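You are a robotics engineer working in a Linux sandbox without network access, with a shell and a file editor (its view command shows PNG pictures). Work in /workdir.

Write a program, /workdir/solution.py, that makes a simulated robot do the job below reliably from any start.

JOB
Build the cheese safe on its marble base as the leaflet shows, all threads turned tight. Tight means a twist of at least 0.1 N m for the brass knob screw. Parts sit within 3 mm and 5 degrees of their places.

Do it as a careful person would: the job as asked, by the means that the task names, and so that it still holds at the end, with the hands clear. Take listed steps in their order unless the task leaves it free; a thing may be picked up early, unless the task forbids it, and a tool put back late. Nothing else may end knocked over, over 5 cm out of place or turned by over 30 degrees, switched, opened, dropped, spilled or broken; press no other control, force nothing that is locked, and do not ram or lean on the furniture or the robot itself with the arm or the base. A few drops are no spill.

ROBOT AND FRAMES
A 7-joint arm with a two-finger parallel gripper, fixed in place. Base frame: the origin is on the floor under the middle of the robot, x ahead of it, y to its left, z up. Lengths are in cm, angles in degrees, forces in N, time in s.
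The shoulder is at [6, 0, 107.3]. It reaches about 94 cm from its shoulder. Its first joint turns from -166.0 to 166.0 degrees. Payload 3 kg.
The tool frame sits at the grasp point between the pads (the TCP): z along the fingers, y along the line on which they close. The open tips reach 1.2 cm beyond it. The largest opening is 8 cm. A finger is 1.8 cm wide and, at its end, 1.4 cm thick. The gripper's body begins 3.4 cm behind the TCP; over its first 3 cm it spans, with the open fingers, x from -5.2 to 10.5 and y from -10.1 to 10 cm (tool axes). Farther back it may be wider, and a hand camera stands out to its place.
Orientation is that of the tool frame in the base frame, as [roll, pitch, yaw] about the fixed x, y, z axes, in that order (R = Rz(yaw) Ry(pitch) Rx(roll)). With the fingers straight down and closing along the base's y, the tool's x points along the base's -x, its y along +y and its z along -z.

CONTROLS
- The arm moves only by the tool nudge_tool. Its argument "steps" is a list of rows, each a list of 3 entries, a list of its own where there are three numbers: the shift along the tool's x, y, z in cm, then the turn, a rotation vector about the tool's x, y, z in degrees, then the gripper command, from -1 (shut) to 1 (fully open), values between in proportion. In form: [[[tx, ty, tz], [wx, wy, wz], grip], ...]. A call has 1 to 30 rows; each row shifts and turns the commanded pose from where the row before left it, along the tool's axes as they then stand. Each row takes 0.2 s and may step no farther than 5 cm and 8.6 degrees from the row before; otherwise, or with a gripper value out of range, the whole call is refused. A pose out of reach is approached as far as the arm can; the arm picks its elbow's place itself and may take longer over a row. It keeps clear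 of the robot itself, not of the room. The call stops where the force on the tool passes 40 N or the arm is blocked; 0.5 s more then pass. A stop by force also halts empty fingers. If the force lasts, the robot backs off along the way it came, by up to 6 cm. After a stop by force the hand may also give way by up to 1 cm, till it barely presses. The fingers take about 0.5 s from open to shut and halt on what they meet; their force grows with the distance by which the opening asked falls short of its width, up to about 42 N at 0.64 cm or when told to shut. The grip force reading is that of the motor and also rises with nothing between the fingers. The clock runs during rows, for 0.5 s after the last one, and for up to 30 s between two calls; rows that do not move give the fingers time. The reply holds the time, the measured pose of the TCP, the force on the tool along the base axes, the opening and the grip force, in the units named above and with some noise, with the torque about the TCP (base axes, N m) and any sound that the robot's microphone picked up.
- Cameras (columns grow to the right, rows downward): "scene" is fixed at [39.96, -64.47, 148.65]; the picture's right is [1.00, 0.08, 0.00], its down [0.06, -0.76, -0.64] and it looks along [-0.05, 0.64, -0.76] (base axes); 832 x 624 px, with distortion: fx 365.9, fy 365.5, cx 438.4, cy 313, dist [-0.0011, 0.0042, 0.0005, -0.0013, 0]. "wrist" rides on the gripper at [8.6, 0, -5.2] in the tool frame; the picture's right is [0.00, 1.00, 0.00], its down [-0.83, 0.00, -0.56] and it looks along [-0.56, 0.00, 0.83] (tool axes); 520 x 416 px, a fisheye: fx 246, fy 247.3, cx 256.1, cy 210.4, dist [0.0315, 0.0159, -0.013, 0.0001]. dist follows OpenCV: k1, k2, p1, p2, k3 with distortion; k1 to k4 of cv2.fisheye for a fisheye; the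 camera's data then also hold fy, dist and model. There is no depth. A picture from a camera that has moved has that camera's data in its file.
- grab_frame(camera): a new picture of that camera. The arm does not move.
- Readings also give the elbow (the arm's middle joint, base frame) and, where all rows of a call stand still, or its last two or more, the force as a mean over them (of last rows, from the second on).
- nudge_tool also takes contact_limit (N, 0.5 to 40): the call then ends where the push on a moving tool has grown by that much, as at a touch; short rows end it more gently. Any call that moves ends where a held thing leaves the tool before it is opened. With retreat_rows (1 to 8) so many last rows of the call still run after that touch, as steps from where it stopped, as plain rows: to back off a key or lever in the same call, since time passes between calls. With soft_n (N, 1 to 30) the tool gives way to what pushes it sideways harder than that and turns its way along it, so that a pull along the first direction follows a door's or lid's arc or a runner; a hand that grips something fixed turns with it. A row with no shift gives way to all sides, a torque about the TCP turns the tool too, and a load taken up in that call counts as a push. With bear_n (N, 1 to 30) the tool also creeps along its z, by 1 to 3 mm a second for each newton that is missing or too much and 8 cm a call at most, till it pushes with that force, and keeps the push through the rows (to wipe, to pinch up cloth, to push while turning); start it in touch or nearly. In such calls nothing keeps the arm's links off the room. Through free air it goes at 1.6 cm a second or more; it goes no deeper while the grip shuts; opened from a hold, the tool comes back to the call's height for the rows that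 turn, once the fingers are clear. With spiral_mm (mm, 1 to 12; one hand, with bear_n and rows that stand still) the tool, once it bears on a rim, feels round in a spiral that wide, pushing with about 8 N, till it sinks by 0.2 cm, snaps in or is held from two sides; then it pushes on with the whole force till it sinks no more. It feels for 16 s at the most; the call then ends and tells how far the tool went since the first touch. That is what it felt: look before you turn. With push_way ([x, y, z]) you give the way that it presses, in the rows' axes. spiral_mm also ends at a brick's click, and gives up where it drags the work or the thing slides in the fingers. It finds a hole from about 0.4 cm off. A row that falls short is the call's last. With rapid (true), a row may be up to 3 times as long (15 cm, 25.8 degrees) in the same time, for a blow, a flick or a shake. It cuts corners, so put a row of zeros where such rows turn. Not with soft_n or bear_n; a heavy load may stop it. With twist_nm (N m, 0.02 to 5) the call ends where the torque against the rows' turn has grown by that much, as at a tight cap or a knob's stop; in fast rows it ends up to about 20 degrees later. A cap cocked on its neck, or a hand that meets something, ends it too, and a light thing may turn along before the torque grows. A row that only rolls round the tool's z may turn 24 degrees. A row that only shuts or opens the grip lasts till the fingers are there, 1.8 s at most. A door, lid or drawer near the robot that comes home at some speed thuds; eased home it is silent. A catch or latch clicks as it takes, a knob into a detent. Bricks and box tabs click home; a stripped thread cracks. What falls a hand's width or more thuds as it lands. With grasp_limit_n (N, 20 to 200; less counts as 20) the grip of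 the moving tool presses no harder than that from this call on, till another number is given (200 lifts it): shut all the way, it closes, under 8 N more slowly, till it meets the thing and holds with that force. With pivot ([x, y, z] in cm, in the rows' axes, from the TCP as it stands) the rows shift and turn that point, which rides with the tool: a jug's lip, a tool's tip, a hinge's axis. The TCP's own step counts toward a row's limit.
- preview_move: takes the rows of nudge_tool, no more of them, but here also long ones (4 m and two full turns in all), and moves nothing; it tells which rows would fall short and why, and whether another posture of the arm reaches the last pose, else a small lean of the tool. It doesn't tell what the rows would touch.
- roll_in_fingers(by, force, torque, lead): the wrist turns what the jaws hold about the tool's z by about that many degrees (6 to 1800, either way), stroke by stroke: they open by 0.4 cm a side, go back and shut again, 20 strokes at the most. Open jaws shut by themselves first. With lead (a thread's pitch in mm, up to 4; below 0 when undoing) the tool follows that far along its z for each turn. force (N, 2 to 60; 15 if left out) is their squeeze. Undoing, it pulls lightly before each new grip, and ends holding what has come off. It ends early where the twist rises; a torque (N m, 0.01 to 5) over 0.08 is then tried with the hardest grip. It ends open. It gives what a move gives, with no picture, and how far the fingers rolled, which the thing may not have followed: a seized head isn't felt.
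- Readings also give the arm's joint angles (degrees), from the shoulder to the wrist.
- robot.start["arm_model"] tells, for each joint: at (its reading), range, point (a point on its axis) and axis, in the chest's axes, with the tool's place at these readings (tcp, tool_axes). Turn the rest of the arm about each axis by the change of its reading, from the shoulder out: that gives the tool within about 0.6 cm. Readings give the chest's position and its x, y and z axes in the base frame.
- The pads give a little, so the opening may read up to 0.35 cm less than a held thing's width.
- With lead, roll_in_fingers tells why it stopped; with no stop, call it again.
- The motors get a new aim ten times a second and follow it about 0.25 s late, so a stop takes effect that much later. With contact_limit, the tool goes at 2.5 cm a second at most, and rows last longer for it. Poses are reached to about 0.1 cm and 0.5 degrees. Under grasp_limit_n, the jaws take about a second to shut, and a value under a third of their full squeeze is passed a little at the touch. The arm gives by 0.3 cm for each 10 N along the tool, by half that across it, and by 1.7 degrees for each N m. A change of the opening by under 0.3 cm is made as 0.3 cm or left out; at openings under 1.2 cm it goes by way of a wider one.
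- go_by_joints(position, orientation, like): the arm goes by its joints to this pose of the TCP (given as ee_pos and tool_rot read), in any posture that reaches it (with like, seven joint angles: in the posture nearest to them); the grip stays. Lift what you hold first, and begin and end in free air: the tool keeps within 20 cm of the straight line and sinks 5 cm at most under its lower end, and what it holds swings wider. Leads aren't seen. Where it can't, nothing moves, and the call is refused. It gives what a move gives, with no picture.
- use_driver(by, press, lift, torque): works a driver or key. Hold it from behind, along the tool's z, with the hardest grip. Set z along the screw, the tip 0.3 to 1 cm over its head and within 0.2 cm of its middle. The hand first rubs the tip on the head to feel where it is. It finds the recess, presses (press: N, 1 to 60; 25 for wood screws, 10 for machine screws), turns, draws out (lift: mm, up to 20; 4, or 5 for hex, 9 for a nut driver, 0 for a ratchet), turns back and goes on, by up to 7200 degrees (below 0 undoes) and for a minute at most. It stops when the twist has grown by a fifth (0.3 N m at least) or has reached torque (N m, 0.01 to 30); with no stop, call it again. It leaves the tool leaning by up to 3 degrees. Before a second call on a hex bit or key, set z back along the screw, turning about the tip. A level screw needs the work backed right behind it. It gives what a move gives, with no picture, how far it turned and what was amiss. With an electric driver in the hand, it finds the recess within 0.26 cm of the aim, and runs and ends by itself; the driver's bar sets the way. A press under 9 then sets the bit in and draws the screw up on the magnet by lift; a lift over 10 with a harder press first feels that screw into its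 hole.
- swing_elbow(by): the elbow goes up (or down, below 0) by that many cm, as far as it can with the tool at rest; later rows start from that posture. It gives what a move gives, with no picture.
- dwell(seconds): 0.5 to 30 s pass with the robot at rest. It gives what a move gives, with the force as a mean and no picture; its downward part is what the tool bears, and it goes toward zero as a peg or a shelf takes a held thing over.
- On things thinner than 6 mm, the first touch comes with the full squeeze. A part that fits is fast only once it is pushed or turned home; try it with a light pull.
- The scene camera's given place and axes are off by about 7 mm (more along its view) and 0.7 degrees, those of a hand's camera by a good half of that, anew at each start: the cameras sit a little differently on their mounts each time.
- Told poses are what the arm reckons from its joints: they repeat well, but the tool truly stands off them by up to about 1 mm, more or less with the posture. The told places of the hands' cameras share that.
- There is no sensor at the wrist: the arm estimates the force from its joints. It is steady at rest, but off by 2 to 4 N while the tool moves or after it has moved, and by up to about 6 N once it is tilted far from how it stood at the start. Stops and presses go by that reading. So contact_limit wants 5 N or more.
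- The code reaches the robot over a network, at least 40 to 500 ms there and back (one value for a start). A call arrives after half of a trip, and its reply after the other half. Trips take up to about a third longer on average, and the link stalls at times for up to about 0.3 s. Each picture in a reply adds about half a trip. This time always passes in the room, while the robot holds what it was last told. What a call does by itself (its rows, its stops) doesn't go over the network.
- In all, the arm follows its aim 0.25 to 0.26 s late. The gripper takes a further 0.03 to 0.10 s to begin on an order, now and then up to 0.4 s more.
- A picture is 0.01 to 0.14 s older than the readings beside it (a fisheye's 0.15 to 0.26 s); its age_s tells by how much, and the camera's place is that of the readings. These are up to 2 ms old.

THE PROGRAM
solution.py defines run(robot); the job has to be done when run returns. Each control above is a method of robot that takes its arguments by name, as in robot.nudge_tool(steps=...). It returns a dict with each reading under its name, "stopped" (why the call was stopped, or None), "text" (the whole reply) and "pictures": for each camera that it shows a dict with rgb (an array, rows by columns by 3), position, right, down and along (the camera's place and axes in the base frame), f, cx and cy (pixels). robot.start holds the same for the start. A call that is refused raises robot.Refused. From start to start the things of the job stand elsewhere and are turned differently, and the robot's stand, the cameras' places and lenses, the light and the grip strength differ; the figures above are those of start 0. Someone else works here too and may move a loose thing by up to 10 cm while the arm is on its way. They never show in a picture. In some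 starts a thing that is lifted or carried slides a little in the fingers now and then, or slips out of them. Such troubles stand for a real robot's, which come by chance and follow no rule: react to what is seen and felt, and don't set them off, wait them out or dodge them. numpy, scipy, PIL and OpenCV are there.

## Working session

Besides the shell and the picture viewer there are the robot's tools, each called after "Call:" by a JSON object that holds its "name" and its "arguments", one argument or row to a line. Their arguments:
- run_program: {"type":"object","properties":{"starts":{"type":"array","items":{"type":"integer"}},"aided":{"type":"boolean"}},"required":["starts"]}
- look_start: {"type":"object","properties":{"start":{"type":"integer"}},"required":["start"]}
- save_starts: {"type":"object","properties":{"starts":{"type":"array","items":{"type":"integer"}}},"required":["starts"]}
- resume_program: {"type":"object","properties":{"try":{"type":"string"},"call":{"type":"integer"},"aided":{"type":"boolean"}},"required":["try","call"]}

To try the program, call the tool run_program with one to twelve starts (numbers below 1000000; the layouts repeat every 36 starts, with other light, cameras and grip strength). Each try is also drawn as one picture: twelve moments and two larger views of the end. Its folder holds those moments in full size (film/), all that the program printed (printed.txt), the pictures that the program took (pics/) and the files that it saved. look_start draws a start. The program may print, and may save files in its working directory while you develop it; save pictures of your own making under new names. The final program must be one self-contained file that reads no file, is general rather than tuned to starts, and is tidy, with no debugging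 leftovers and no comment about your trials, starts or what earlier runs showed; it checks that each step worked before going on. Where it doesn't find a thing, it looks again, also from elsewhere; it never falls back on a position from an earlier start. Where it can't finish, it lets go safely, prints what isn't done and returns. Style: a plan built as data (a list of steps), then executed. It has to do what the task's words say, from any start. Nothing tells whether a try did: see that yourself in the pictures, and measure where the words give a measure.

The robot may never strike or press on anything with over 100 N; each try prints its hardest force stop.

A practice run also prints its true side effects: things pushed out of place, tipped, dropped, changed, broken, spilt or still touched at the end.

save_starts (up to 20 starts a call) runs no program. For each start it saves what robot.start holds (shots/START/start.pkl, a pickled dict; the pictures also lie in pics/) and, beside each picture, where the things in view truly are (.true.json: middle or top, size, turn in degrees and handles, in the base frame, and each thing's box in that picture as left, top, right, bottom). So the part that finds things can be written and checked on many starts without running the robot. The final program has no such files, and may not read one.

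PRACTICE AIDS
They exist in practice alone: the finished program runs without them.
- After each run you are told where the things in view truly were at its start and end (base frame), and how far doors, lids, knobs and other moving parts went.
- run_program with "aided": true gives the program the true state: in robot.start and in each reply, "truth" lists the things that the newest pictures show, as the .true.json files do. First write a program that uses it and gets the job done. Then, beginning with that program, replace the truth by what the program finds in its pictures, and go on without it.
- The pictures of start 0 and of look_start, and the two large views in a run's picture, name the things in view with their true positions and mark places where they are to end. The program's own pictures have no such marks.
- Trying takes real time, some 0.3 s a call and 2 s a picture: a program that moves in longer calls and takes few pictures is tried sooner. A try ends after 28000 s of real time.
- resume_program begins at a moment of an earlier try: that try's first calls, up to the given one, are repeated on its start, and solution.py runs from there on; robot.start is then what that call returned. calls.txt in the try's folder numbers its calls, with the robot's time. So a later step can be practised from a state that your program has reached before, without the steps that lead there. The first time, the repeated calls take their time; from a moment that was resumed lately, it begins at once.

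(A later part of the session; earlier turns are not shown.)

View /workdir/runs/076_start94/film.png

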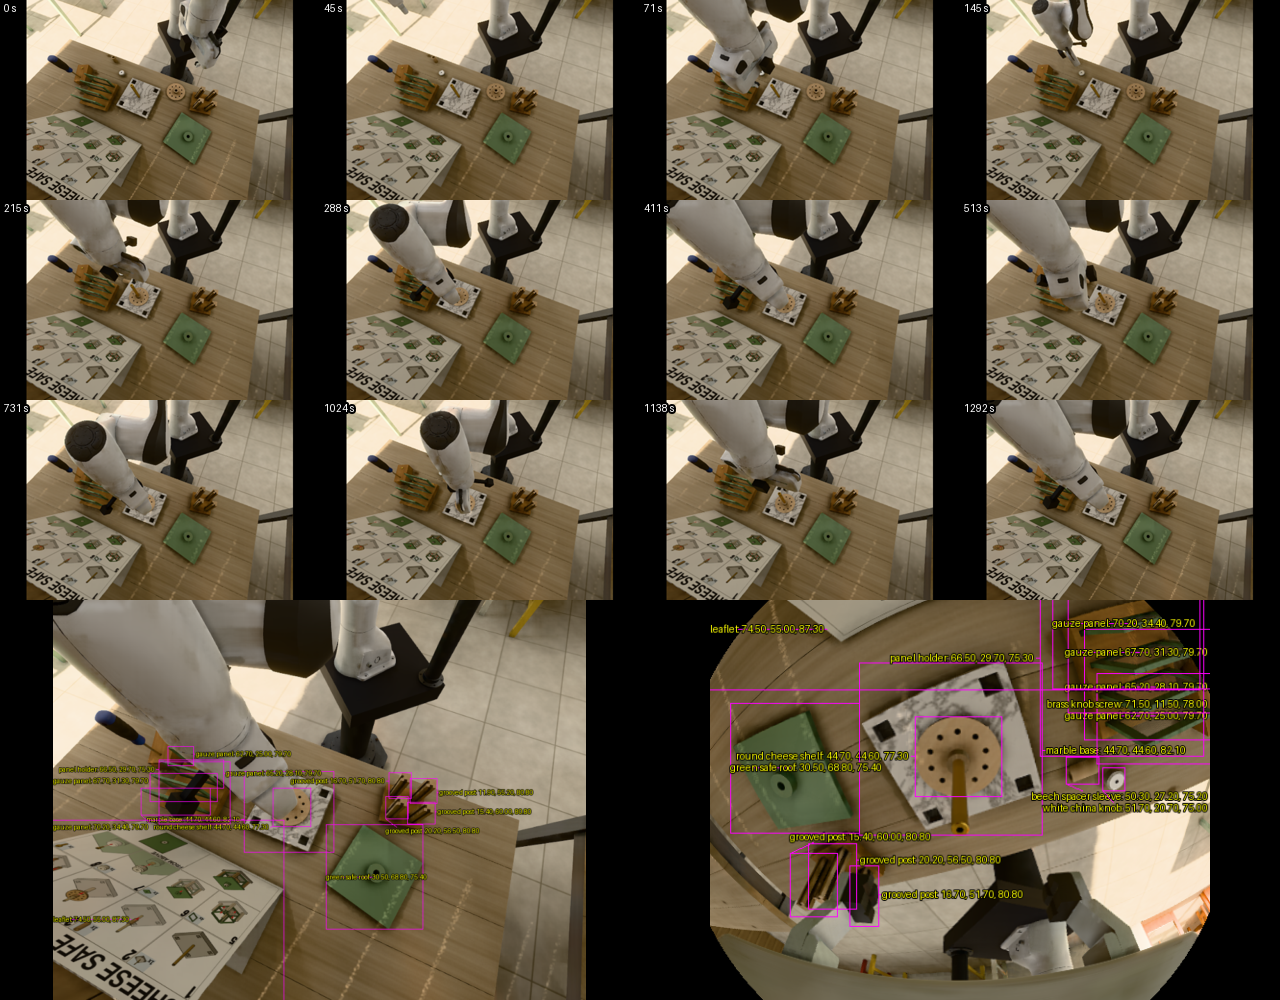

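```bash
cd /workdir && grep -n "^class \|    def " src/h_hands.py src/g_bench.py | cut -c1-110; awk '$2>100 && $2<220' runs/076_start94/calls.txt | tr '\n' ';' ; echo; ls runs/076_start94/pics | head -120 | grep png | tr '\n' ' '
```

```text
src/h_hands.py:5:class Handling(NamedTuple):
src/h_hands.py:55:class Seat(NamedTuple):
src/h_hands.py:62:    def pose(self, lift=0.0):
src/h_hands.py:65:    def lift_of(self, part):
src/h_hands.py:68:    def turned(self, step):
src/h_hands.py:137:class Push(NamedTuple):
src/h_hands.py:152:class Pusher:
src/h_hands.py:161:    def __init__(self, part, scene, has_room):
src/h_hands.py:167:    def pushes(self, pose, turning):
src/h_hands.py:178:    def turns(self, half, aside):
src/h_hands.py:185:    def pokers(self, rear, ahead, aside):
src/h_hands.py:202:    def along(self, pose, axis, half, aside):
src/h_hands.py:231:    def looks_free(self, pose):
src/h_hands.py:239:    def possible(self, push):
src/h_hands.py:242:    def ways_to_edge(self, level):
src/h_hands.py:253:    def search(self, pose):
src/h_hands.py:259:        def add(cost, first, push, end, turning=False):
src/h_hands.py:281:class Hands:
src/h_hands.py:284:    def __init__(self, bench):
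src/h_hands.py:292:    def held(self):
src/h_hands.py:295:    def see(self, thing, station=None):
src/h_hands.py:307:    def take_stock(self):
src/h_hands.py:325:    def tip_gap(self, tools, opening, others):
src/h_hands.py:331:    def ease(self, tools, opening, others, floor=-np.inf):
src/h_hands.py:338:        def measures():
src/h_hands.py:355:    def way_in(self, part, pose, grasp):
src/h_hands.py:364:    def best_seat(self, part, grasp, seats, others, floor=-np.inf):
src/h_hands.py:376:    def best_grasp(self, part, seats, least, doubt=0.0):
src/h_hands.py:402:    def rests(self, part):
src/h_hands.py:416:    def beds(self, part):
src/h_hands.py:429:    def options(self, part, seats):
src/h_hands.py:439:    def plan(self, part, seats):
src/h_hands.py:452:    def best_push(self, part, seats):
src/h_hands.py:469:    def dislodge(self, part, seats):
src/h_hands.py:482:    def shove(self, part, push):
src/h_hands.py:495:    def give_room(self, part):
src/h_hands.py:499:        def gap(thing):
src/h_hands.py:502:        def away(thing, needed, most, *hold):
src/h_hands.py:513:    def take_along(self, part, base):
src/h_hands.py:518:        def lack():
src/h_hands.py:528:    def rough_pinch(self, part):
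src/h_hands.py:539:    def fish_out(self, part, tool):
src/h_hands.py:551:    def put_away(self, part):
src/h_hands.py:565:    def come_near(self, part, seats):
src/h_hands.py:579:            def before():
src/h_hands.py:596:    def pinch(self, part, tool):
src/h_hands.py:607:    def scoop_up(self, beside, *way):
src/h_hands.py:616:    def pick(self, part, seats):
src/h_hands.py:648:    def headroom(self, tool):
src/h_hands.py:653:    def measure_hold(self, part, view):
src/h_hands.py:684:    def has_turned(self, part):
src/h_hands.py:693:    def points_seen(self, part, carrier, tool):
src/h_hands.py:698:    def lookout(self, part, carrier, tool):
src/h_hands.py:704:    def release_lift(self, part, seat):
src/h_hands.py:711:    def insert(self, part):
src/h_hands.py:720:        def tool(lift, offset=np.zeros(3)):
src/h_hands.py:764:    def let_go(self, part, seat):
src/h_hands.py:776:    def sits(self, part, view):
src/h_hands.py:788:    def transfer(self, part, seats):
src/h_hands.py:802:    def touch(self, point, R):
src/h_hands.py:814:    def recover(self):
src/h_hands.py:830:    def is_seated(self, part, seat):
src/h_hands.py:844:    def retrieve(self, part):
src/h_hands.py:858:    def hold_on(self, base):
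src/h_hands.py:862:    def bring_base_near(self):
src/h_hands.py:867:    def make_way(self, holder, lack, most, *hold):
src/h_hands.py:877:        def merit(shift):
src/h_hands.py:894:    def slide(self, holder, shift, grasps, width, *gripped):
src/h_hands.py:899:        def merit(grasp):
src/g_bench.py:21:class Thing:
src/g_bench.py:24:    def __init__(self, kind, place=None, carrier=None):
src/g_bench.py:36:    def pose(self):
src/g_bench.py:40:    def pose(self, pose):
src/g_bench.py:44:    def ground(self):
src/g_bench.py:48:    def hand_to(self, carrier):
src/g_bench.py:52:    def gaps_to(self, other):
src/g_bench.py:58:class Bench:
src/g_bench.py:61:    def __init__(self, arm):
src/g_bench.py:66:    def all(self, kind):
src/g_bench.py:69:    def one(self, kind):
src/g_bench.py:72:    def load(self, carrier):
src/g_bench.py:75:    def roofed(self, thing):
src/g_bench.py:78:    def standing(self, *exempt):
src/g_bench.py:83:    def surroundings(self, *exempt):
src/g_bench.py:90:    def items(self, *exempt):
src/g_bench.py:93:    def scene(self, *exempt):
src/g_bench.py:97:    def from_edge(self, point):
src/g_bench.py:101:    def table_gap(self, points):
src/g_bench.py:104:    def free_spots(self, part):
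src/g_bench.py:119:    def way_to(self, goal, level):
src/g_bench.py:137:        def bent(first, second):
src/g_bench.py:144:        def risk(way):
src/g_bench.py:162:    def fly(self, goal, level=False):
src/g_bench.py:172:    def look_from(self, tool, level=False):
src/g_bench.py:178:    def outline_of(self, thing):
src/g_bench.py:191:    def blockers(self, thing, tool, near):
src/g_bench.py:197:    def fit(self, thing, views, spread, pose=None, **options):
src/g_bench.py:206:    def confirm(self, thing, view, doubt=0.3):
src/g_bench.py:220:    def fit_lean(self, part, views, least=0.6):
src/g_bench.py:228:    def mend_grooves(self, post, views):
src/g_bench.py:241:    def survey(self, turned=0.0):
src/g_bench.py:255:    def chart(self, views, centre=None, half=None):
src/g_bench.py:262:    def find_table(self, chart):
src/g_bench.py:264:        def fit(pose):
src/g_bench.py:274:    def find(self, thing, chart, yaws=None, rough=False):
src/g_bench.py:306:    def discover(self, kind, chart, **options):
src/g_bench.py:316:    def find_again(self, thing):
src/g_bench.py:333:    def learn_colours(self, part, views):
src/g_bench.py:344:    def guesses(self, part, views, low, high, count, hunch=None):
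src/g_bench.py:362:    def views_round(self, point, low=False):
src/g_bench.py:367:    def examine(self, part, far_views=()):
src/g_bench.py:389:    def memorise(self, part, points):
src/g_bench.py:396:    def look_again(self, earlier):
src/g_bench.py:401:    def trace(self, part):
src/g_bench.py:410:        def merit(score, fit):
src/g_bench.py:427:    def calibrate(self):
src/g_bench.py:434:        def placed(x, view):
src/g_bench.py:437:        def solve(x, doubt):
src/g_bench.py:447:        def misses(x):
42 120.3 s nudge_tool;43 127.0 s nudge_tool;44 129.0 s nudge_tool;45 129.1 s grab_frame;46 137.3 s nudge_tool;47 137.4 s grab_frame;48 139.1 s nudge_tool;49 140.5 s nudge_tool;50 143.7 s nudge_tool;51 145.1 s nudge_tool;52 151.8 s nudge_tool;53 153.0 s nudge_tool;54 155.3 s nudge_tool;55 156.8 s nudge_tool;56 158.4 s nudge_tool;57 161.0 s nudge_tool;58 161.1 s grab_frame;59 162.9 s nudge_tool;60 166.4 s nudge_tool;61 166.5 s grab_frame;62 175.2 s nudge_tool;63 175.3 s grab_frame;64 177.1 s nudge_tool;65 178.5 s nudge_tool;66 181.7 s nudge_tool;67 183.1 s nudge_tool;68 189.9 s nudge_tool;69 191.4 s nudge_tool;70 191.6 s grab_frame;71 193.3 s nudge_tool;72 195.5 s nudge_tool;73 195.6 s grab_frame;74 197.1 s nudge_tool;75 199.7 s nudge_tool;76 203.3 s nudge_tool;77 204.8 s nudge_tool;78 208.5 s nudge_tool;79 208.6 s grab_frame;80 211.2 s nudge_tool;81 212.6 s nudge_tool;82 215.2 s nudge_tool;83 215.2 s grab_frame;84 216.6 s nudge_tool;
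000_scene.png 000_wrist.png 002_wrist.png 005_wrist.png 007_wrist.png 010_wrist.png 012_wrist.png 015_wrist.png 017_wrist.png 020_wrist.png 022_wrist.png 025_wrist.png 027_wrist.png 030_wrist.png 032_wrist.png 035_wrist.png 038_wrist.png 041_wrist.png 044_wrist.png 046_wrist.png 059_wrist.png 062_wrist.png 075_wrist.png 079_wrist.png 082_wrist.png 090_wrist.png 093_wrist.png 100_wrist.png 105_wrist.png 109_wrist.png 112_wrist.png 114_wrist.png 116_wrist.png 119_wrist.png 122_wrist.png 124_wrist.png 126_wrist.png 131_wrist.png 140_wrist.png 144_wrist.png 146_wrist.png 149_wrist.png 154_wrist.png 163_wrist.png 166_wrist.png 169_wrist.png 171_wrist.png 178_wrist.png 182_wrist.png 184_wrist.png 187_wrist.png 189_wrist.png 191_wrist.png 194_wrist.png 196_wrist.png 198_wrist.png 205_wrist.png 209_wrist.png 212_wrist.png 214_wrist.png 
```

```bash
cd /workdir && awk '/^class Hands/,0' src/h_hands.py | grep -v "dbg" | sed -n 1,620p
```

```text
class Hands:
    """Taking parts and putting them in."""

    def __init__(self, bench):
        self.arm, self.bench = bench.arm, bench
        self.goals = self.bound_for = None      # the seats that the part in hand may go to, and the chosen one
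        self.first_hold = None                  # that part's place in the fingers when it was taken
        self.mishaps = 0                        # since then
        self.troubled = False                   # there was one since the posts were measured

    @property
    def held(self):
        return next(iter(self.bench.load(self.arm)), None)

    def see(self, thing, station=None):
        """Looks at a thing from over it or over a station, and finds it again if it was moved."""
        shows_badly = False
        for _ in range(4):
            was = thing.ground.pose
            view = self.bench.look_from(station() if station else Pose(thing.pose.p, pointing(azimuth(thing.pose.p))))
            if self.bench.confirm(thing.ground, view) or shows_badly:
                return view
            self.bench.find_again(thing.ground)
            shows_badly = norm(thing.ground.pose.p - was.p) < 0.4
        raise Trouble(f"the {thing.ground.kind} could not be measured")

    def take_stock(self):
        """Once the hand is empty, looks at what was moved and at all that it may have shoved along.

        Tells whether there was any such thing.
        """
        doubted = [thing for thing in self.bench.standing() if thing.doubted and thing.carrier is None]
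        if self.held or not doubted:
            return False
        thing = min(doubted, key=lambda thing: thing.kind == "base")
        thing.doubted, self.troubled = False, True
        self.arm.grip(OPEN)
        self.see(thing)
        if not self.take_stock() and thing.kind == "base":
            self.bring_base_near()
        return True

    # Choosing a grasp

    def tip_gap(self, tools, opening, others):
        """How far the fingertips stay from the table and from the other things."""
        corners = rectangle(2 * FINGER_HALF, opening) + rectangle(2 * FINGER_HALF, opening + 2.8)
        tips = np.vstack([tool([(x, y, TIP) for x, y in corners]) for tool in tools])
        return min(self.bench.table_gap(tips), -others.depths(tips).max())

    def ease(self, tools, opening, others, floor=-np.inf):
        """How comfortably the arm comes down through the poses: 1 with room to spare, below 0 where it can't.

        It looks no further once the result is below the floor.
        """
        bench = self.bench

        def measures():
            for tool in tools[::-1]:
                yield 4 * bench.table_gap(tool(finger_cloud(opening)))
                yield bench.table_gap(tool(BODY_CLOUD))
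                yield min(spare_reach(tool) / 1.3, spare_bend(tool) / 3, spare_roll(tool) / 12)
                yield wrist_of(tool)[2] - LINK_RADIUS - 1 - bench.table_z
            yield 4 * self.tip_gap(tools, opening, others)
            for tool in tools[::-1] + [within_reach(tools[0].raised(by)) for by in (4, 8)]:
                yield clearance(tool, opening, others.cloud) / 1.5

        ease = 1.0
        for measure in measures():
            ease = min(ease, measure)
            if ease < floor:
                break
        return ease

    def way_in(self, part, pose, grasp):
        """The fingers' opening and the poses by which they come to a grasp on a part that is at a pose."""
        tool, opening = pose @ grasp, HANDLING[part.kind].opening
        if part.kind == "screw" and not part.fallen:
            return opening, [tool.shifted(3 * part.carrier.pose.R @ -Y + 2 * Z), tool]
        if part.kind == "panel" and lies_flat(pose):
            return OPEN, scoop(pose, grasp)
        return opening, [tool.varied([0, 0, -4.5, 0, 0, 0]), tool]

    def best_seat(self, part, grasp, seats, others, floor=-np.inf):
        """The easiest of the seats to reach with a grasp, with its ease; None if all are below the floor."""
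        best = floor, None
        for seat in seats:
            up = seat.place.R[2] @ grasp.R
            if -up[2] > STEEPEST - 0.1 and abs(up[1]) < 0.2:
                tools = [seat.pose(lift) @ grasp for lift in (seat.mouth + 0.5, seat.drop)]
                cost = 0.0002 * abs(wrist_roll(tools[0])) + 0.003 * seat.place.lean * (part.kind == "screw")
                ease = self.ease(tools, HANDLING[part.kind].opening, others, best[0] + cost) - cost
                best = max(best, (ease, seat), key=by_first)
        return best

    def best_grasp(self, part, seats, least, doubt=0.0):
        """The best way to take a part to one of the seats: its ease, the part's pose and the grasp from that pose.

        The doubt is taken off the ease of getting to the part.
        """
        others = self.bench.surroundings(part)
        in_holder = part.kind == "screw" and not part.fallen
        beside = self.bench.surroundings(part, part.carrier) if in_holder else others
        ups = np.array([seat.place.R[2] for seat in seats])
        options = [(cost + 0.0002 * abs(wrist_roll(pose @ grasp)), pose, grasp) for pose in poses_of(part)
                   for cost, grasp in grasps_of(part, pose) if (-ups @ grasp.R[:, 2]).max() > STEEPEST]
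        merit, best = -np.inf, (least, None, None)
        for cost, pose, grasp in sorted(options, key=by_first):
            floor = max(least, merit + cost)
            if floor > 0.98:
                break
            opening, way = self.way_in(part, pose, grasp)
            ease = self.ease(way, opening, beside, floor + doubt) - doubt
            if pose.lean >= 15 and part.kind not in ("shelf", "roof") and ease > floor:
                ease = min(ease, clearance(grasp, opening, part.shape.cloud) / 0.6)
            if ease > floor:
                ease = min(ease, self.best_seat(part, grasp, seats, others, floor)[0])
            if ease > floor:
                merit, best = ease - cost, (ease, pose, grasp)
        return best

    def rests(self, part):
        """Where a part can be set down upright."""
        if part.kind == "panel":
            taken = [panel.place.p[:2] for panel in self.bench.load(part.home.carrier) if panel is not part]
            return [seat for slot in SLOTS if all(norm(slot - at) > 2 for at in taken)
                    for seat in part.home._replace(place=Pose((*slot, SEAT))).turned(180)]
        if part.kind == "screw":        # let go along one of the rack's slots, it comes to hang by its head
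            heads = [self.bench.one("rack").pose @ Pose((x, y, RACK_HIGH + 0.5), turn(yaw * Z) @ turn(dip * Y))
                     for dip in (0, 35, 55, 75, 90) for yaw in (0, 180) for x in (0, -3.5, 3.5) for _, y in SLOTS]
            return [seat for head in heads for seat in Seat(None, head @ Pose(-1.45 * Z), 1.3, 0.5).turned(90)]
        if part.kind == "driver":
            return part.home.turned(30 if part.fallen or self.mishaps else 360)
        return [seat for spot in self.bench.free_spots(part) for seat in Seat(None, Pose(spot), 0.7).turned(30)]

    def beds(self, part):
        """Where a fallen part can be laid down, or left to topple, so that a slanting hand gets at its top."""
        others, rule, beds = self.bench.surroundings(part), HANDLING[part.kind], []
        for spot, yaw in product(self.bench.free_spots(part) if rule.pinches else (), range(0, 360, 30)):
            tools = [Pose(spot + 2.5 * Z + 0.4 * rule.pinches[0] * toward(yaw), pointing(yaw + flip, tilt))
                     for flip, tilt in ((180, 38), (0, -45))]
            if max(self.ease([tool], rule.opening, others, 0.6) for tool in tools) > 0.6:
                for lean in (90, TOPPLES[part.kind]) if part.kind in TOPPLES and part.pose.lean > 130 else (90,):
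                    R = turn(yaw * Z) @ turn(lean * Y)
                    bed = Pose(spot - R @ part.shape.middle, R)
                    beds += Seat(None, bed.raised(spot[2] - bed(part.shape.cloud)[:, 2].min()), 0.7).turned(90)
        return beds

    def options(self, part, seats):
        """Where a part could be taken, the best first: the given seats, or places from which to take it anew."""
        over = part.fallen and 15 < part.pose.lean < (165 if part.kind in SYMMETRIES else 181)
        if not (over and part.kind in ("post", "screw")):
            yield seats
        if part.fallen:
            yield self.rests(part)
        if over:
            yield self.beds(part)

    def plan(self, part, seats):
        """A grasp for the best of the options, which become the goals; None if there is none."""
        for least in (0.2, 0.0) if part.fallen else (-0.4,):
            for goals in filter(None, self.options(part, seats)):
                _, pose, grasp = self.best_grasp(part, goals, least)
                if grasp:
                    part.pose, self.goals = pose, goals
                    return grasp
        return None

    # Pushing a part to where it can be taken

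    def best_push(self, part, seats):
        """The first of the pushes that take a part to where it can be grasped; None if there are none."""
        others, was = self.bench.surroundings(part), poses_of(part)[0]
        pusher = Pusher(part, self.bench.scene(part), lambda way: self.ease(way, 0, others, 0.15) > 0.15)
        try:
            ends, tried = pusher.search(was), [was.p]
            for push, part.pose in islice(ends, 300):
                if part.kind != "panel" and any(norm(part.pose.p - p) < 1.2 + 0.3 * len(tried) for p in tried):
                    continue
                tried.append(part.pose.p)
                if any(self.best_grasp(part, goals, 0.1, 0.45)[2] for goals in filter(None, self.options(part, seats))):
                    return push
        finally:
            part.pose = was
        return None

    def dislodge(self, part, seats):
        """Does one thing toward getting at a fallen part, and looks where it then lies."""
        if part.kind == "screw" and (tool := self.rough_pinch(part)):
            self.fish_out(part, tool)
        elif push := self.best_push(part, seats):
            self.shove(part, push)
        else:
            self.give_room(part)
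        self.arm.grip(OPEN)
        part.lost = not self.bench.examine(part)
        if part.lost:
            raise Trouble(f"the {part.kind} went astray")

    def shove(self, part, push):
        """Pushes a part once. A long push toward the table's edge stops short, for a look."""
        arm, bench = self.arm, self.bench
        wary = norm(push.shift) > 8 and bench.from_edge(push.end(part.shape.middle)) < 5
        shift = push.shift - 4 * wary * unit(push.shift)
        arm.grip(0)
        bench.fly(push.start)
        arm.creep(push.start)
        arm.feel(push.start.shifted(shift), 9, 0.5)
        part.pose = push.end.shifted((arm.pose.p - push.start.p - push.shift) * (1, 1, 0))
        arm.move(arm.aim.shifted(-0.6 * unit(shift)))
        arm.lift(5, 9)

    def give_room(self, part):
        """Slides the safe, or the screwdriver's block if that is nearer, away from a part."""
        base, block, driver = map(self.bench.one, ("base", "block", "driver"))

        def gap(thing):
            return thing.gaps_to(part).mean()

        def away(thing, needed, most, *hold):
            return 0.3 < gap(thing) < 14 and self.make_way(
                thing, lambda: (14 - gap(thing)) / 4 + max(0.0, lack_of_reach(needed())), most, *hold)

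        if not (gap(block) + 2 < gap(base) and driver.carrier is block and
                away(block, lambda: driver.pose(DRIVER_OUT), 9, *BY_BLOCK) or
                away(base, lambda: base.pose(OVER_SIDES), 12, *self.hold_on(base)) or
                gap(base) < 0.3 and self.take_along(part, base)):
            part.hemmed_in = True
            raise Trouble(f"the hand cannot get at the {part.kind}")

    def take_along(self, part, base):
        """Slides the safe, with a part that lies on it, away from the tall things around; tells whether it did."""
        hold, cloud = self.hold_on(base), self.bench.surroundings(part, base, *self.bench.load(base)).cloud
        tall = cloud[cloud[:, 2] > part.pose.p[2] + 2, :2]

        def lack():
            gap = np.linalg.norm(tall - part.pose(part.shape.middle)[:2], axis=1).min(initial=20)
            return (20 - gap) / 4 + max(0.0, lack_of_reach(base.pose(OVER_SIDES)))

        part.hand_to(base)
        try:
            return self.make_way(base, lack, 12, *hold)
        finally:
            part.hand_to(None)

    def rough_pinch(self, part):
        """A pose at which the fingers get round the screw, at whatever angle to it; None if there is none."""
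        others, middle, best = self.bench.surroundings(part), part.pose(part.shape.middle), (0.0, None)
        for tilt, yaw, pad in product((0, 15, -15, 30, -30, -45), ANY_YAW, PADS):
            tool = Pose(middle, pointing(yaw, tilt)) @ Pose(-pad)
            if self.tip_gap([tool], ROUGH_OPENING, others) > best[0] / 4:
                ease = self.ease([tool @ Pose(-4.5 * Z), tool], ROUGH_OPENING, others, best[0])
                best = max(best, (min(ease, 0.5) - 0.002 * abs(tilt) - 0.1 * abs(pad[0]), tool), key=by_first)
        return best[1]

    def fish_out(self, part, tool):
        """Pinches a part at a pose of the tool, and lets it go where there is room."""
        arm, before = self.arm, tool @ Pose(-4.5 * Z)
        arm.grip(ROUGH_OPENING)
        self.bench.fly(before)
        arm.creep(before)
        arm.move(before)
        self.pinch(part, tool)
        part.hand_to(arm)
        arm.creep(before)
        self.put_away(part)

    def put_away(self, part):
        """Lowers a part onto free table, however it is held, and lets go."""
        arm, spot = self.arm, next(self.bench.free_spots(part))
        lowest = min(part.pose(part.shape.cloud)[:, 2].min(), arm.pose(finger_cloud(0))[:, 2].min())
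        tool = Pose(spot + (arm.pose.p[2] - lowest) * Z, turn((azimuth(spot) - azimuth(arm.aim.p)) * Z) @ arm.aim.R)
        self.bench.fly(tool)
        arm.feel(tool.raised(-0.5), 7, 0.3)
        arm.grip(max(ROUGH_OPENING, HANDLING[part.kind].opening))
        part.hand_to(None)
        part.fallen = True
        arm.lift(6, 9)

    # Taking a part

    def come_near(self, part, seats):
        """Brings the open hand close to a part, measuring it on the way, and returns the grasp."""
        arm, bench, unconfirmed_at = self.arm, self.bench, np.zeros(3)
        for _ in range(8):
            grasp, planned = self.plan(part, seats), part.pose
            if not grasp:
                if part.fallen:
                    self.dislodge(part, seats)
                elif not self.take_stock():
                    self.give_room(part)
                continue
            opening = self.way_in(part, part.pose, grasp)[0]
            arm.grip(opening if part.kind == "screw" else min(OPEN, opening + 2))

            def before():
                return self.way_in(part, part.pose, grasp)[1][0]
< truncated lines 298-336 >
...me:
            part.home = Seat(holder, part.place, HOLDER_HIGH[holder.kind] - part.place.p[2])
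        grasp = self.come_near(part, seats)
        opening, (before, *way, tool) = self.way_in(part, part.pose, grasp)
        arm.grip(opening)
        arm.move(before)
        if way:
            self.scoop_up(*way, tool)
        else:
            self.pinch(part, tool)
        if not rule.width - (0.5 if part.fallen else 0.25) < arm.width < rule.width + 0.25:
            arm.grip(opening)
            arm.creep(tool.varied([0, 0, -3, 0, 0, 0]) if way else before)
            part.misses += 1
            part.lost = part.fallen or part.misses > 1
            raise Trouble(f"the fingers missed the {part.kind}")
        # The shutting fingers centre the part between them and square it up.
        miss = Pose() if way else tool.inverse() @ arm.pose
        part.place = self.first_hold = (grasp @ Pose(miss.p * (1, 0, 1), turn(turn_of(miss.R) * Y))).inverse()
        part.carrier, part.misses, self.bound_for, self.mishaps = arm, 0, None, 0
        if part.kind == "post" and 3 < min(part.pose.lean, 180 - part.pose.lean) < 45:      # it may stick in a pit
            arm.creep(arm.aim.shifted(2.3 * part.pose.R[:, 2] * np.sign(part.pose.R[2, 2])), 15)
        elif holder or part.fallen:
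            arm.lift(part.home.mouth + 0.9 if holder else 2)
        back = arm.aim.shifted(before.p - tool.p)
        if part.kind == "screw" and holder or self.headroom(arm.aim) < min(1.0, self.headroom(back) - 0.2):
            arm.creep(back, 15)

    def headroom(self, tool):
        """How far the hand stays from everything as it rises from a pose."""
        cloud = self.bench.surroundings().cloud
        return min(clearance(within_reach(tool.raised(by), 0.3), self.arm.width, cloud) for by in range(2, 14, 2))

    def measure_hold(self, part, view):
        """Measures how a part sits in the fingers; tells whether it could."""
        if self.arm.width < 0.25:
            raise Trouble(f"the {part.kind} is no longer in the fingers")
        view.blockers, grasp, cloud = [], part.place.inverse(), part.shape.cloud
        odd = part.fallen and tilt_of(grasp) > 16
        shape = (FALLEN_SHAPES if odd else HELD_SHAPES)[part.kind]
        play = (0.15, 0.04, 0.15, 0.5, 2, 0) if odd else HANDLING[part.kind].play
        pinch = part.pose(np.clip(grasp.p, cloud.min(0) + 0.2, cloud.max(0) - 0.2))
        level = Pose(pinch, turn((heading(view.tool.R[:, 1]) - 90) * Z))
        if part.kind == "screw":
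            fit = fit_pose([view], shape, part.pose, play, level, grid(x=(0.4, 0.05)), 0.7, (3, 2, 1.5))
        elif part.kind == "driver" and odd:     # with its tip out of sight, only a lean toward a finger shows
            fit = fit_pose([view], shape, part.pose, (0, 0.04, 0, 0.5, 0, 0), level)
        else:
            overlap = max(part.pose(cloud)[:, 2].max() - view.tool.p[2] + 1.5, 0)
            slid = SLID_IN_FINGERS[SLID_IN_FINGERS[:, 2] > -overlap]
            fit = fit_pose([view], shape, part.pose, play, level, slid)
            if part.kind == "sleeve" and not odd:   # the rims of its top can pass for one another, and so for a lean
                still = fit_pose([view], shape, part.pose, (0.3, 0.1, 0.1, 0.5, 0.2, 0), level, slid[slid[:, 4] == 0])
                fit = still if still.quality + 0.17 > fit.quality else fit
        if part.kind == "roof" and fit.quality < 0.8:
            fit = fit_pose([view], shape, part.pose, (0.1, 0.1, 0.1, 0.3, 0.7, 1), level, SPUN_IN_FINGERS)
        if part.kind == "panel" and not odd:    # the joints of its frame can pass for its corners
            still = fit_pose([view], shape, part.pose, (0.05, 0.03, 0.04, 0.3, 0.2, 0.3), level, reaches=(2.5, 2, 1.5))
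            fit = still if still.quality + 0.17 > fit.quality else fit
        if fit.quality > 0.45:
            part.pose = fit.pose
        return fit.quality > 0.45

    def has_turned(self, part):
        """Whether a part has moved in the fingers. A panel that catches by one end does so with hardly any force."""
        was = part.place
        seen = self.measure_hold(part, self.arm.picture())
        return not seen or was.gap(part.place)[0] > 0.4

    # Putting it in

    def points_seen(self, part, carrier, tool):
        """How much of a carrier would show past the part in the fingers."""
        view = self.arm.last_view.imagined(tool, [(part.shape, tool @ part.place)])
        return len(view.sight(self.bench.outline_of(carrier), carrier.pose)[0])

    def lookout(self, part, carrier, tool):
        """A pose near the tool's from which the carrier would show, and how much of it."""
        poses = [within_reach(tool.shifted(by * toward(hand_yaw(tool.R)))) for by in range(3, 22, 2)]
        return max(((pose, self.points_seen(part, carrier, pose)) for pose in poses),
                   key=lambda entry: min(entry[1], 90) - norm(entry[0].p - tool.p))

    def release_lift(self, part, seat):
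        """The least lift at which the hand is still clear of what is around a seat."""
        others, opening, lift = self.bench.surroundings(part), HANDLING[part.kind].opening, seat.drop
        while lift > 0.05 and self.ease([seat.pose(lift - 0.1) @ part.place.inverse()], opening, others, 0.45) > 0.45:
            lift -= 0.1
        return lift

    def insert(self, part):
        """Brings the held part over one of its goals, lowers it until it is in, and lets go."""
        arm, bench = self.arm, self.bench
        seat = self.bound_for = self.best_seat(part, part.place.inverse(), self.goals, bench.surroundings(part))[1]
        if seat is None:
            raise Trouble(f"the {part.kind} has turned in the fingers")
        carrier, between_posts = seat.carrier, part.kind == "panel" and seat.carrier.kind == "base"
        spread = (3 if part.kind == "driver" and part.fallen else 1) * (1 + 0.4 * self.mishaps)

        def tool(lift, offset=np.zeros(3)):
            return seat.pose(lift).shifted(turn(seat.pose().yaw * Z) @ offset) @ part.place.inverse()

        may_show = carrier and part.kind != "roof"
        in_sight = may_show and all(self.points_seen(part, carrier, tool(seat.mouth + over)) > 35
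                                    for over in (0.5, HEADROOM))
        if in_sight:
            view = self.see(carrier, lambda: tool(seat.mouth))
        else:
            if may_show and self.lookout(part, carrier, tool(seat.mouth + 6.8))[1] > 60:
                self.see(carrier, lambda: self.lookout(part, carrier, tool(seat.mouth + 6.8))[0])
            view = bench.look_from(tool(seat.mouth))
        self.measure_hold(part, view)
        bench.fly(tool(seat.mouth))
        arm.creep(tool(seat.mouth + 0.5))
        for offset in spread * OFFSETS @ turn(22 * self.mishaps * Z):
            view = arm.picture()
            seen = self.measure_hold(part, view)
            if between_posts and (not seen or part.place.gap(self.first_hold)[1] > 9):
                raise Trouble("the panel has turned in the fingers")
            if in_sight and not bench.confirm(carrier, view, 0.15) and not self.mishaps:
                raise Trouble(f"the {carrier.kind} is not under the {part.kind}")
            arm.move(tool(seat.mouth + 0.3, offset))
            if not arm.feel(tool(seat.mouth - 0.6, offset), 7, 0.15):
                if not carrier:
                    return self.let_go(part, seat)
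                if part.kind == "knob" and seat.lift_of(part) > seat.mouth - 0.42:
                    arm.feel_round(9)
                    offset = seat.pose().inverse()(part.pose.p) * (1, 1, 0)
            if seat.lift_of(part) < seat.mouth - 0.42 and not (between_posts and self.has_turned(part)):
                release = self.release_lift(part, seat)
                limit, pace = (9, 0.4) if carrier else (6, 0.15)
                arm.feel(tool(release if release > 0.05 else -0.35, offset), limit, pace)
                enough = seat.drop + 0.9 if part.kind in SLIDES_HOME else release + 0.25 + 0.2 * self.mishaps
                if seat.lift_of(part) < enough or not carrier:
                    return self.let_go(part, seat)
            arm.creep(arm.aim.raised(seat.mouth + 0.5 - seat.lift_of(part)), 20)
        if carrier and not in_sight:
            carrier.doubted = True
        raise Trouble(f"the {part.kind} does not go in")

    def let_go(self, part, seat):
        """Leaves a part in its seat. It counts as lost unless it is then seen there."""
        arm = self.arm
        arm.grip(HANDLING[part.kind].opening)
        part.place, part.carrier, part.fallen = seat.place, seat.carrier, not seat.carrier
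        arm.lift(6, 9)
        if part.fallen:
            arm.grip(OPEN)
            part.lost = not self.bench.examine(part)
        elif part.kind != "screw":
            part.lost = not self.sits(part, arm.picture())

    def sits(self, part, view):
        """Whether a picture shows a part at its place."""
        if part.kind == "screw":
            head = part.pose(np.c_[patch(0.4), np.full(len(patch(0.4)), SCREW_HIGH - 0.1)])
            sign = Clues([view], self.bench.scene(part), part).at(head).mean()
            return sign > 0.15
        if part.carrier.kind != "base":
            return self.bench.fit_lean(part, [view], 0.45 if part.kind == "driver" else 0.6)
        fit = self.bench.fit(part, [view], (0.08, 0.08, 0.15, 0, 0, 0))
        return fit.quality > 0.5 and abs(fit.x[2]) < 0.3

    def transfer(self, part, seats):
        """Gets a part into one of the seats, by way of resting places where one grasp won't do."""
        for _ in range(5):
            if part.lost or part.hemmed_in:
                self.retrieve(part)
            if part.carrier is seats[0].carrier:
                return
            if part is not self.held:
                if part.fallen and part.kind in SET_BLIND:
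                    self.see(self.bench.one(SET_BLIND[part.kind]))
                self.pick(part, seats)
            self.insert(part)
        raise Trouble(f"the {part.kind} did not get to its place")

    def touch(self, point, R):
        """The height over the table at which the shut fingertips meet something at a point."""
        arm, tool = self.arm, Pose(point + TIP * Z, R)
        arm.grip(0)
        arm.creep(tool.raised(1.5))
        arm.feel(tool.raised(-0.6), 7, 0.15)
        height = arm.pose.p[2] - TIP - self.bench.table_z
        arm.move(arm.aim.raised(2))
        return height

    # After a mishap

    def recover(self):
        """Gets the hand clear. A part that it still holds is kept at first, then set down, at last just put away."""
        arm, part = self.arm, self.held
        arm.grip(0 if part else min(OPEN, max(arm.opening, arm.width + 1.5)))
        if part and arm.width < 0.25:
            part.hand_to(None)
            part.lost = True
        arm.lift(2.5, 20)
        self.mishaps, self.troubled = self.mishaps + 1, True
        if self.held and self.mishaps > 3:
            self.put_away(part)
            part.lost = True
        elif self.held and self.mishaps > 1:
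            self.goals = self.mishaps > 2 and part.fallen and self.beds(part) or self.rests(part)
            self.insert(part)

    def is_seated(self, part, seat):
        """Whether a part that got away is seen in a seat."""
        carrier, fell = seat.carrier, part.place
        view = self.bench.look_from(Pose(seat.pose().p, pointing(azimuth(fell.p))))
        if carrier.kind in LOOSE_HOLDERS:
            self.bench.confirm(carrier, view)
        was = carrier.pose
        part.place, part.carrier, part.lost = seat.place, carrier, False
        if self.sits(part, view) or self.bench.confirm(carrier, view) and self.sits(part, view):
            part.fallen = False
        else:
            carrier.pose, part.place, part.carrier, part.lost = was, fell, None, True
        return not part.lost

    def retrieve(self, part):
        """Finds a part that got away: in its seat, back in its holder or wherever it fell."""
        arm, bench = self.arm, self.bench
        part.hand_to(None)
        part.hemmed_in = False
        bench.fly(arm.aim)
        arm.grip(OPEN)
        for seat in () if part.misses else (self.bound_for, part.home):
            if seat and seat.carrier and norm((seat.pose().p - part.pose.p)[:2]) < 3 and self.is_seated(part, seat):
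                return
        bench.trace(part)

    # Bringing things within reach

    def hold_on(self, base):
        """The grasps by which the safe can be slid, their width, and what the fingers may come close to."""
        return *(BY_HUB if self.bench.roofed(base) else BY_ROD), *self.bench.load(base)

    def bring_base_near(self):
        """Draws the base nearer if the hand could not get over its far side."""
        base = self.bench.one("base")
        self.make_way(base, lambda: lack_of_reach(base.pose(OVER_SIDES)), 14, *self.hold_on(base))

    def make_way(self, holder, lack, most, *hold):
        """If lack() is above zero, slides a holder over free table, by so much at the most, to where it is not.

        Tells whether it was slid.
        """
        bench, was = self.bench, holder.pose
        if self.held or lack() <= 0:
            return False
        cloud, half = bench.surroundings(holder, *bench.load(holder)).cloud, holder.shape.cloud[:, :2].max(0)

        def merit(shift):
            beyond = [np.abs(was.shifted(share * shift).inverse()(cloud)[:, :2]) - half for share in (0.3, 0.65, 1)]
            corners = was.shifted(shift)([(x, y, 0) for x, y in rectangle(*2 * half)])
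            room = min(1.5, min(map(bench.from_edge, corners)) + 1, *(b.max(1).min() for b in beyond))
            if room < 0:
                return -np.inf
            holder.pose = was.shifted(shift)
            return room - 0.1 * norm(shift) - 3 * max(lack() + 0.5, 0)

        shift = max([np.zeros(3)] + [length * toward(angle) for length in np.linspace(most / 9, most, 9)
                                     for angle in range(0, 360, 15)], key=merit)
        holder.pose = was
        if shift.any():
            self.slide(holder, shift, *hold)
        return shift.any()

    def slide(self, holder, shift, grasps, width, *gripped):
        """Slides a holder over the table by one of the grasps, given in its frame."""
        arm, bench, opening = self.arm, self.bench, min(OPEN, width + 2)
        others = bench.surroundings(holder, *gripped)

        def merit(grasp):
            tool = holder.pose @ grasp
            return (min(self.ease([tool], opening, others), spare_reach(tool.shifted(shift)))
                    - 0.002 * abs(wrist_roll(tool)) - 0.004 * tilt_of(tool))

        grasp = max(grasps, key=merit)
        arm.grip(opening)
        self.see(holder, lambda: holder.pose @ grasp)
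        arm.creep(within_reach((holder.pose @ grasp).raised(4), 0.3))
        arm.creep(holder.pose @ grasp)
        arm.grip(0)
        start = arm.pose.p
        if abs(arm.width - width) < 0.3:
```

```bash
cd /workdir && awk '$2>20 && $2<125' runs/076_start94/calls.txt | sed 's/nudge_tool/n/;s/grab_frame/G/' | tr '\n' ';'; echo; python3 - <<'E'
import cv2, numpy as np, glob, json
d='runs/076_start94/pics/'
names=['032','035','038','041','044','046']
fs=sorted(glob.glob(d+'*_wrist.png'))
print(len(fs))
print(open(d+'044_wrist.json').read()[:700])
ims=[cv2.imread(d+n+'_wrist.png') for n in names]
for im,n in zip(ims,names): cv2.putText(im,n,(10,25),0,0.8,(0,0,255),2)
cv2.imwrite('/tmp/m.png',np.vstack([np.hstack(ims[:3]),np.hstack(ims[3:])]))
E
```

```text
11 22.5 s n;12 22.6 s G;13 26.3 s n;14 26.4 s G;15 30.1 s n;16 30.2 s G;17 33.9 s n;18 34.0 s G;19 37.8 s n;20 37.9 s G;21 41.1 s n;22 41.2 s G;23 44.5 s n;24 44.6 s G;25 47.9 s n;26 48.2 s G;27 55.0 s n;28 55.2 s G;29 60.3 s n;30 60.4 s G;31 65.5 s n;32 65.6 s G;33 71.2 s n;34 71.3 s G;35 75.8 s n;36 75.9 s G;37 78.0 s n;38 82.0 s n;39 86.5 s n;40 88.8 s n;41 90.4 s n;42 120.3 s n;
145
{"position": [52.66, 33.34, 104.97], "right": [-0.7176, -0.6964, -0.0006], "down": [-0.5775, 0.5945, 0.5596], "along": [-0.3893, 0.4018, -0.8288], "f": 246.0, "cx": 256.1, "cy": 210.4, "fy": 247.3, "dist": [0.0315, 0.0159, -0.013, 0.0001], "model": "fisheye", "age_s": 0.17}
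```

View /tmp/m.png

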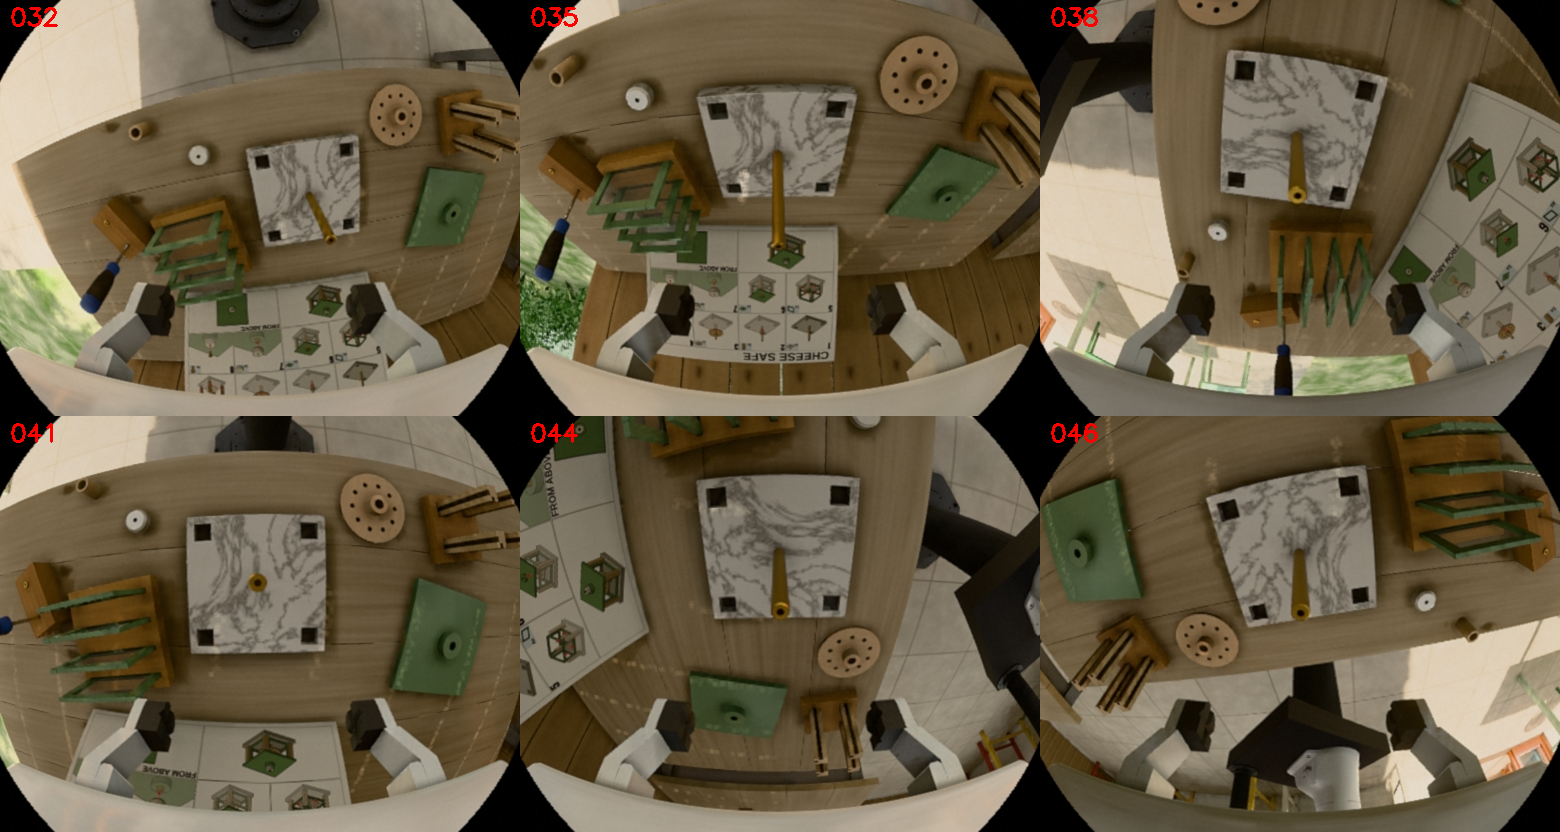

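```bash
cd /workdir && cat > dev/mont.py <<'E'
import cv2, numpy as np, glob, sys
run=sys.argv[1]; a,b=int(sys.argv[2]),int(sys.argv[3])
d=f'runs/{run}/'
calls=[l.split() for l in open(d+'calls.txt') if l.strip()]
G=[c for c in calls if c[-1]=='grab_frame']
fs=sorted(glob.glob(d+'pics/*_wrist.png'),key=lambda f:int(f.split('/')[-1].split('_')[0]))[1:]
ims=[]
for c,f in zip(G,fs):
    if a<=int(c[0])<=b:
        im=cv2.imread(f); cv2.putText(im,f'c{c[0]} {c[1]}s {f.split("/")[-1][:3]}',(10,25),0,0.7,(0,0,255),2); ims.append(im)
print(len(G),len(fs),len(ims))
while len(ims)%3: ims.append(np.zeros_like(ims[0]))
cv2.imwrite('/tmp/m.png',np.vstack([np.hstack(ims[i:i+3]) for i in range(0,len(ims),3)]))
E
python3 dev/mont.py 076_start94 44 84
```

```text
144 144 9
```

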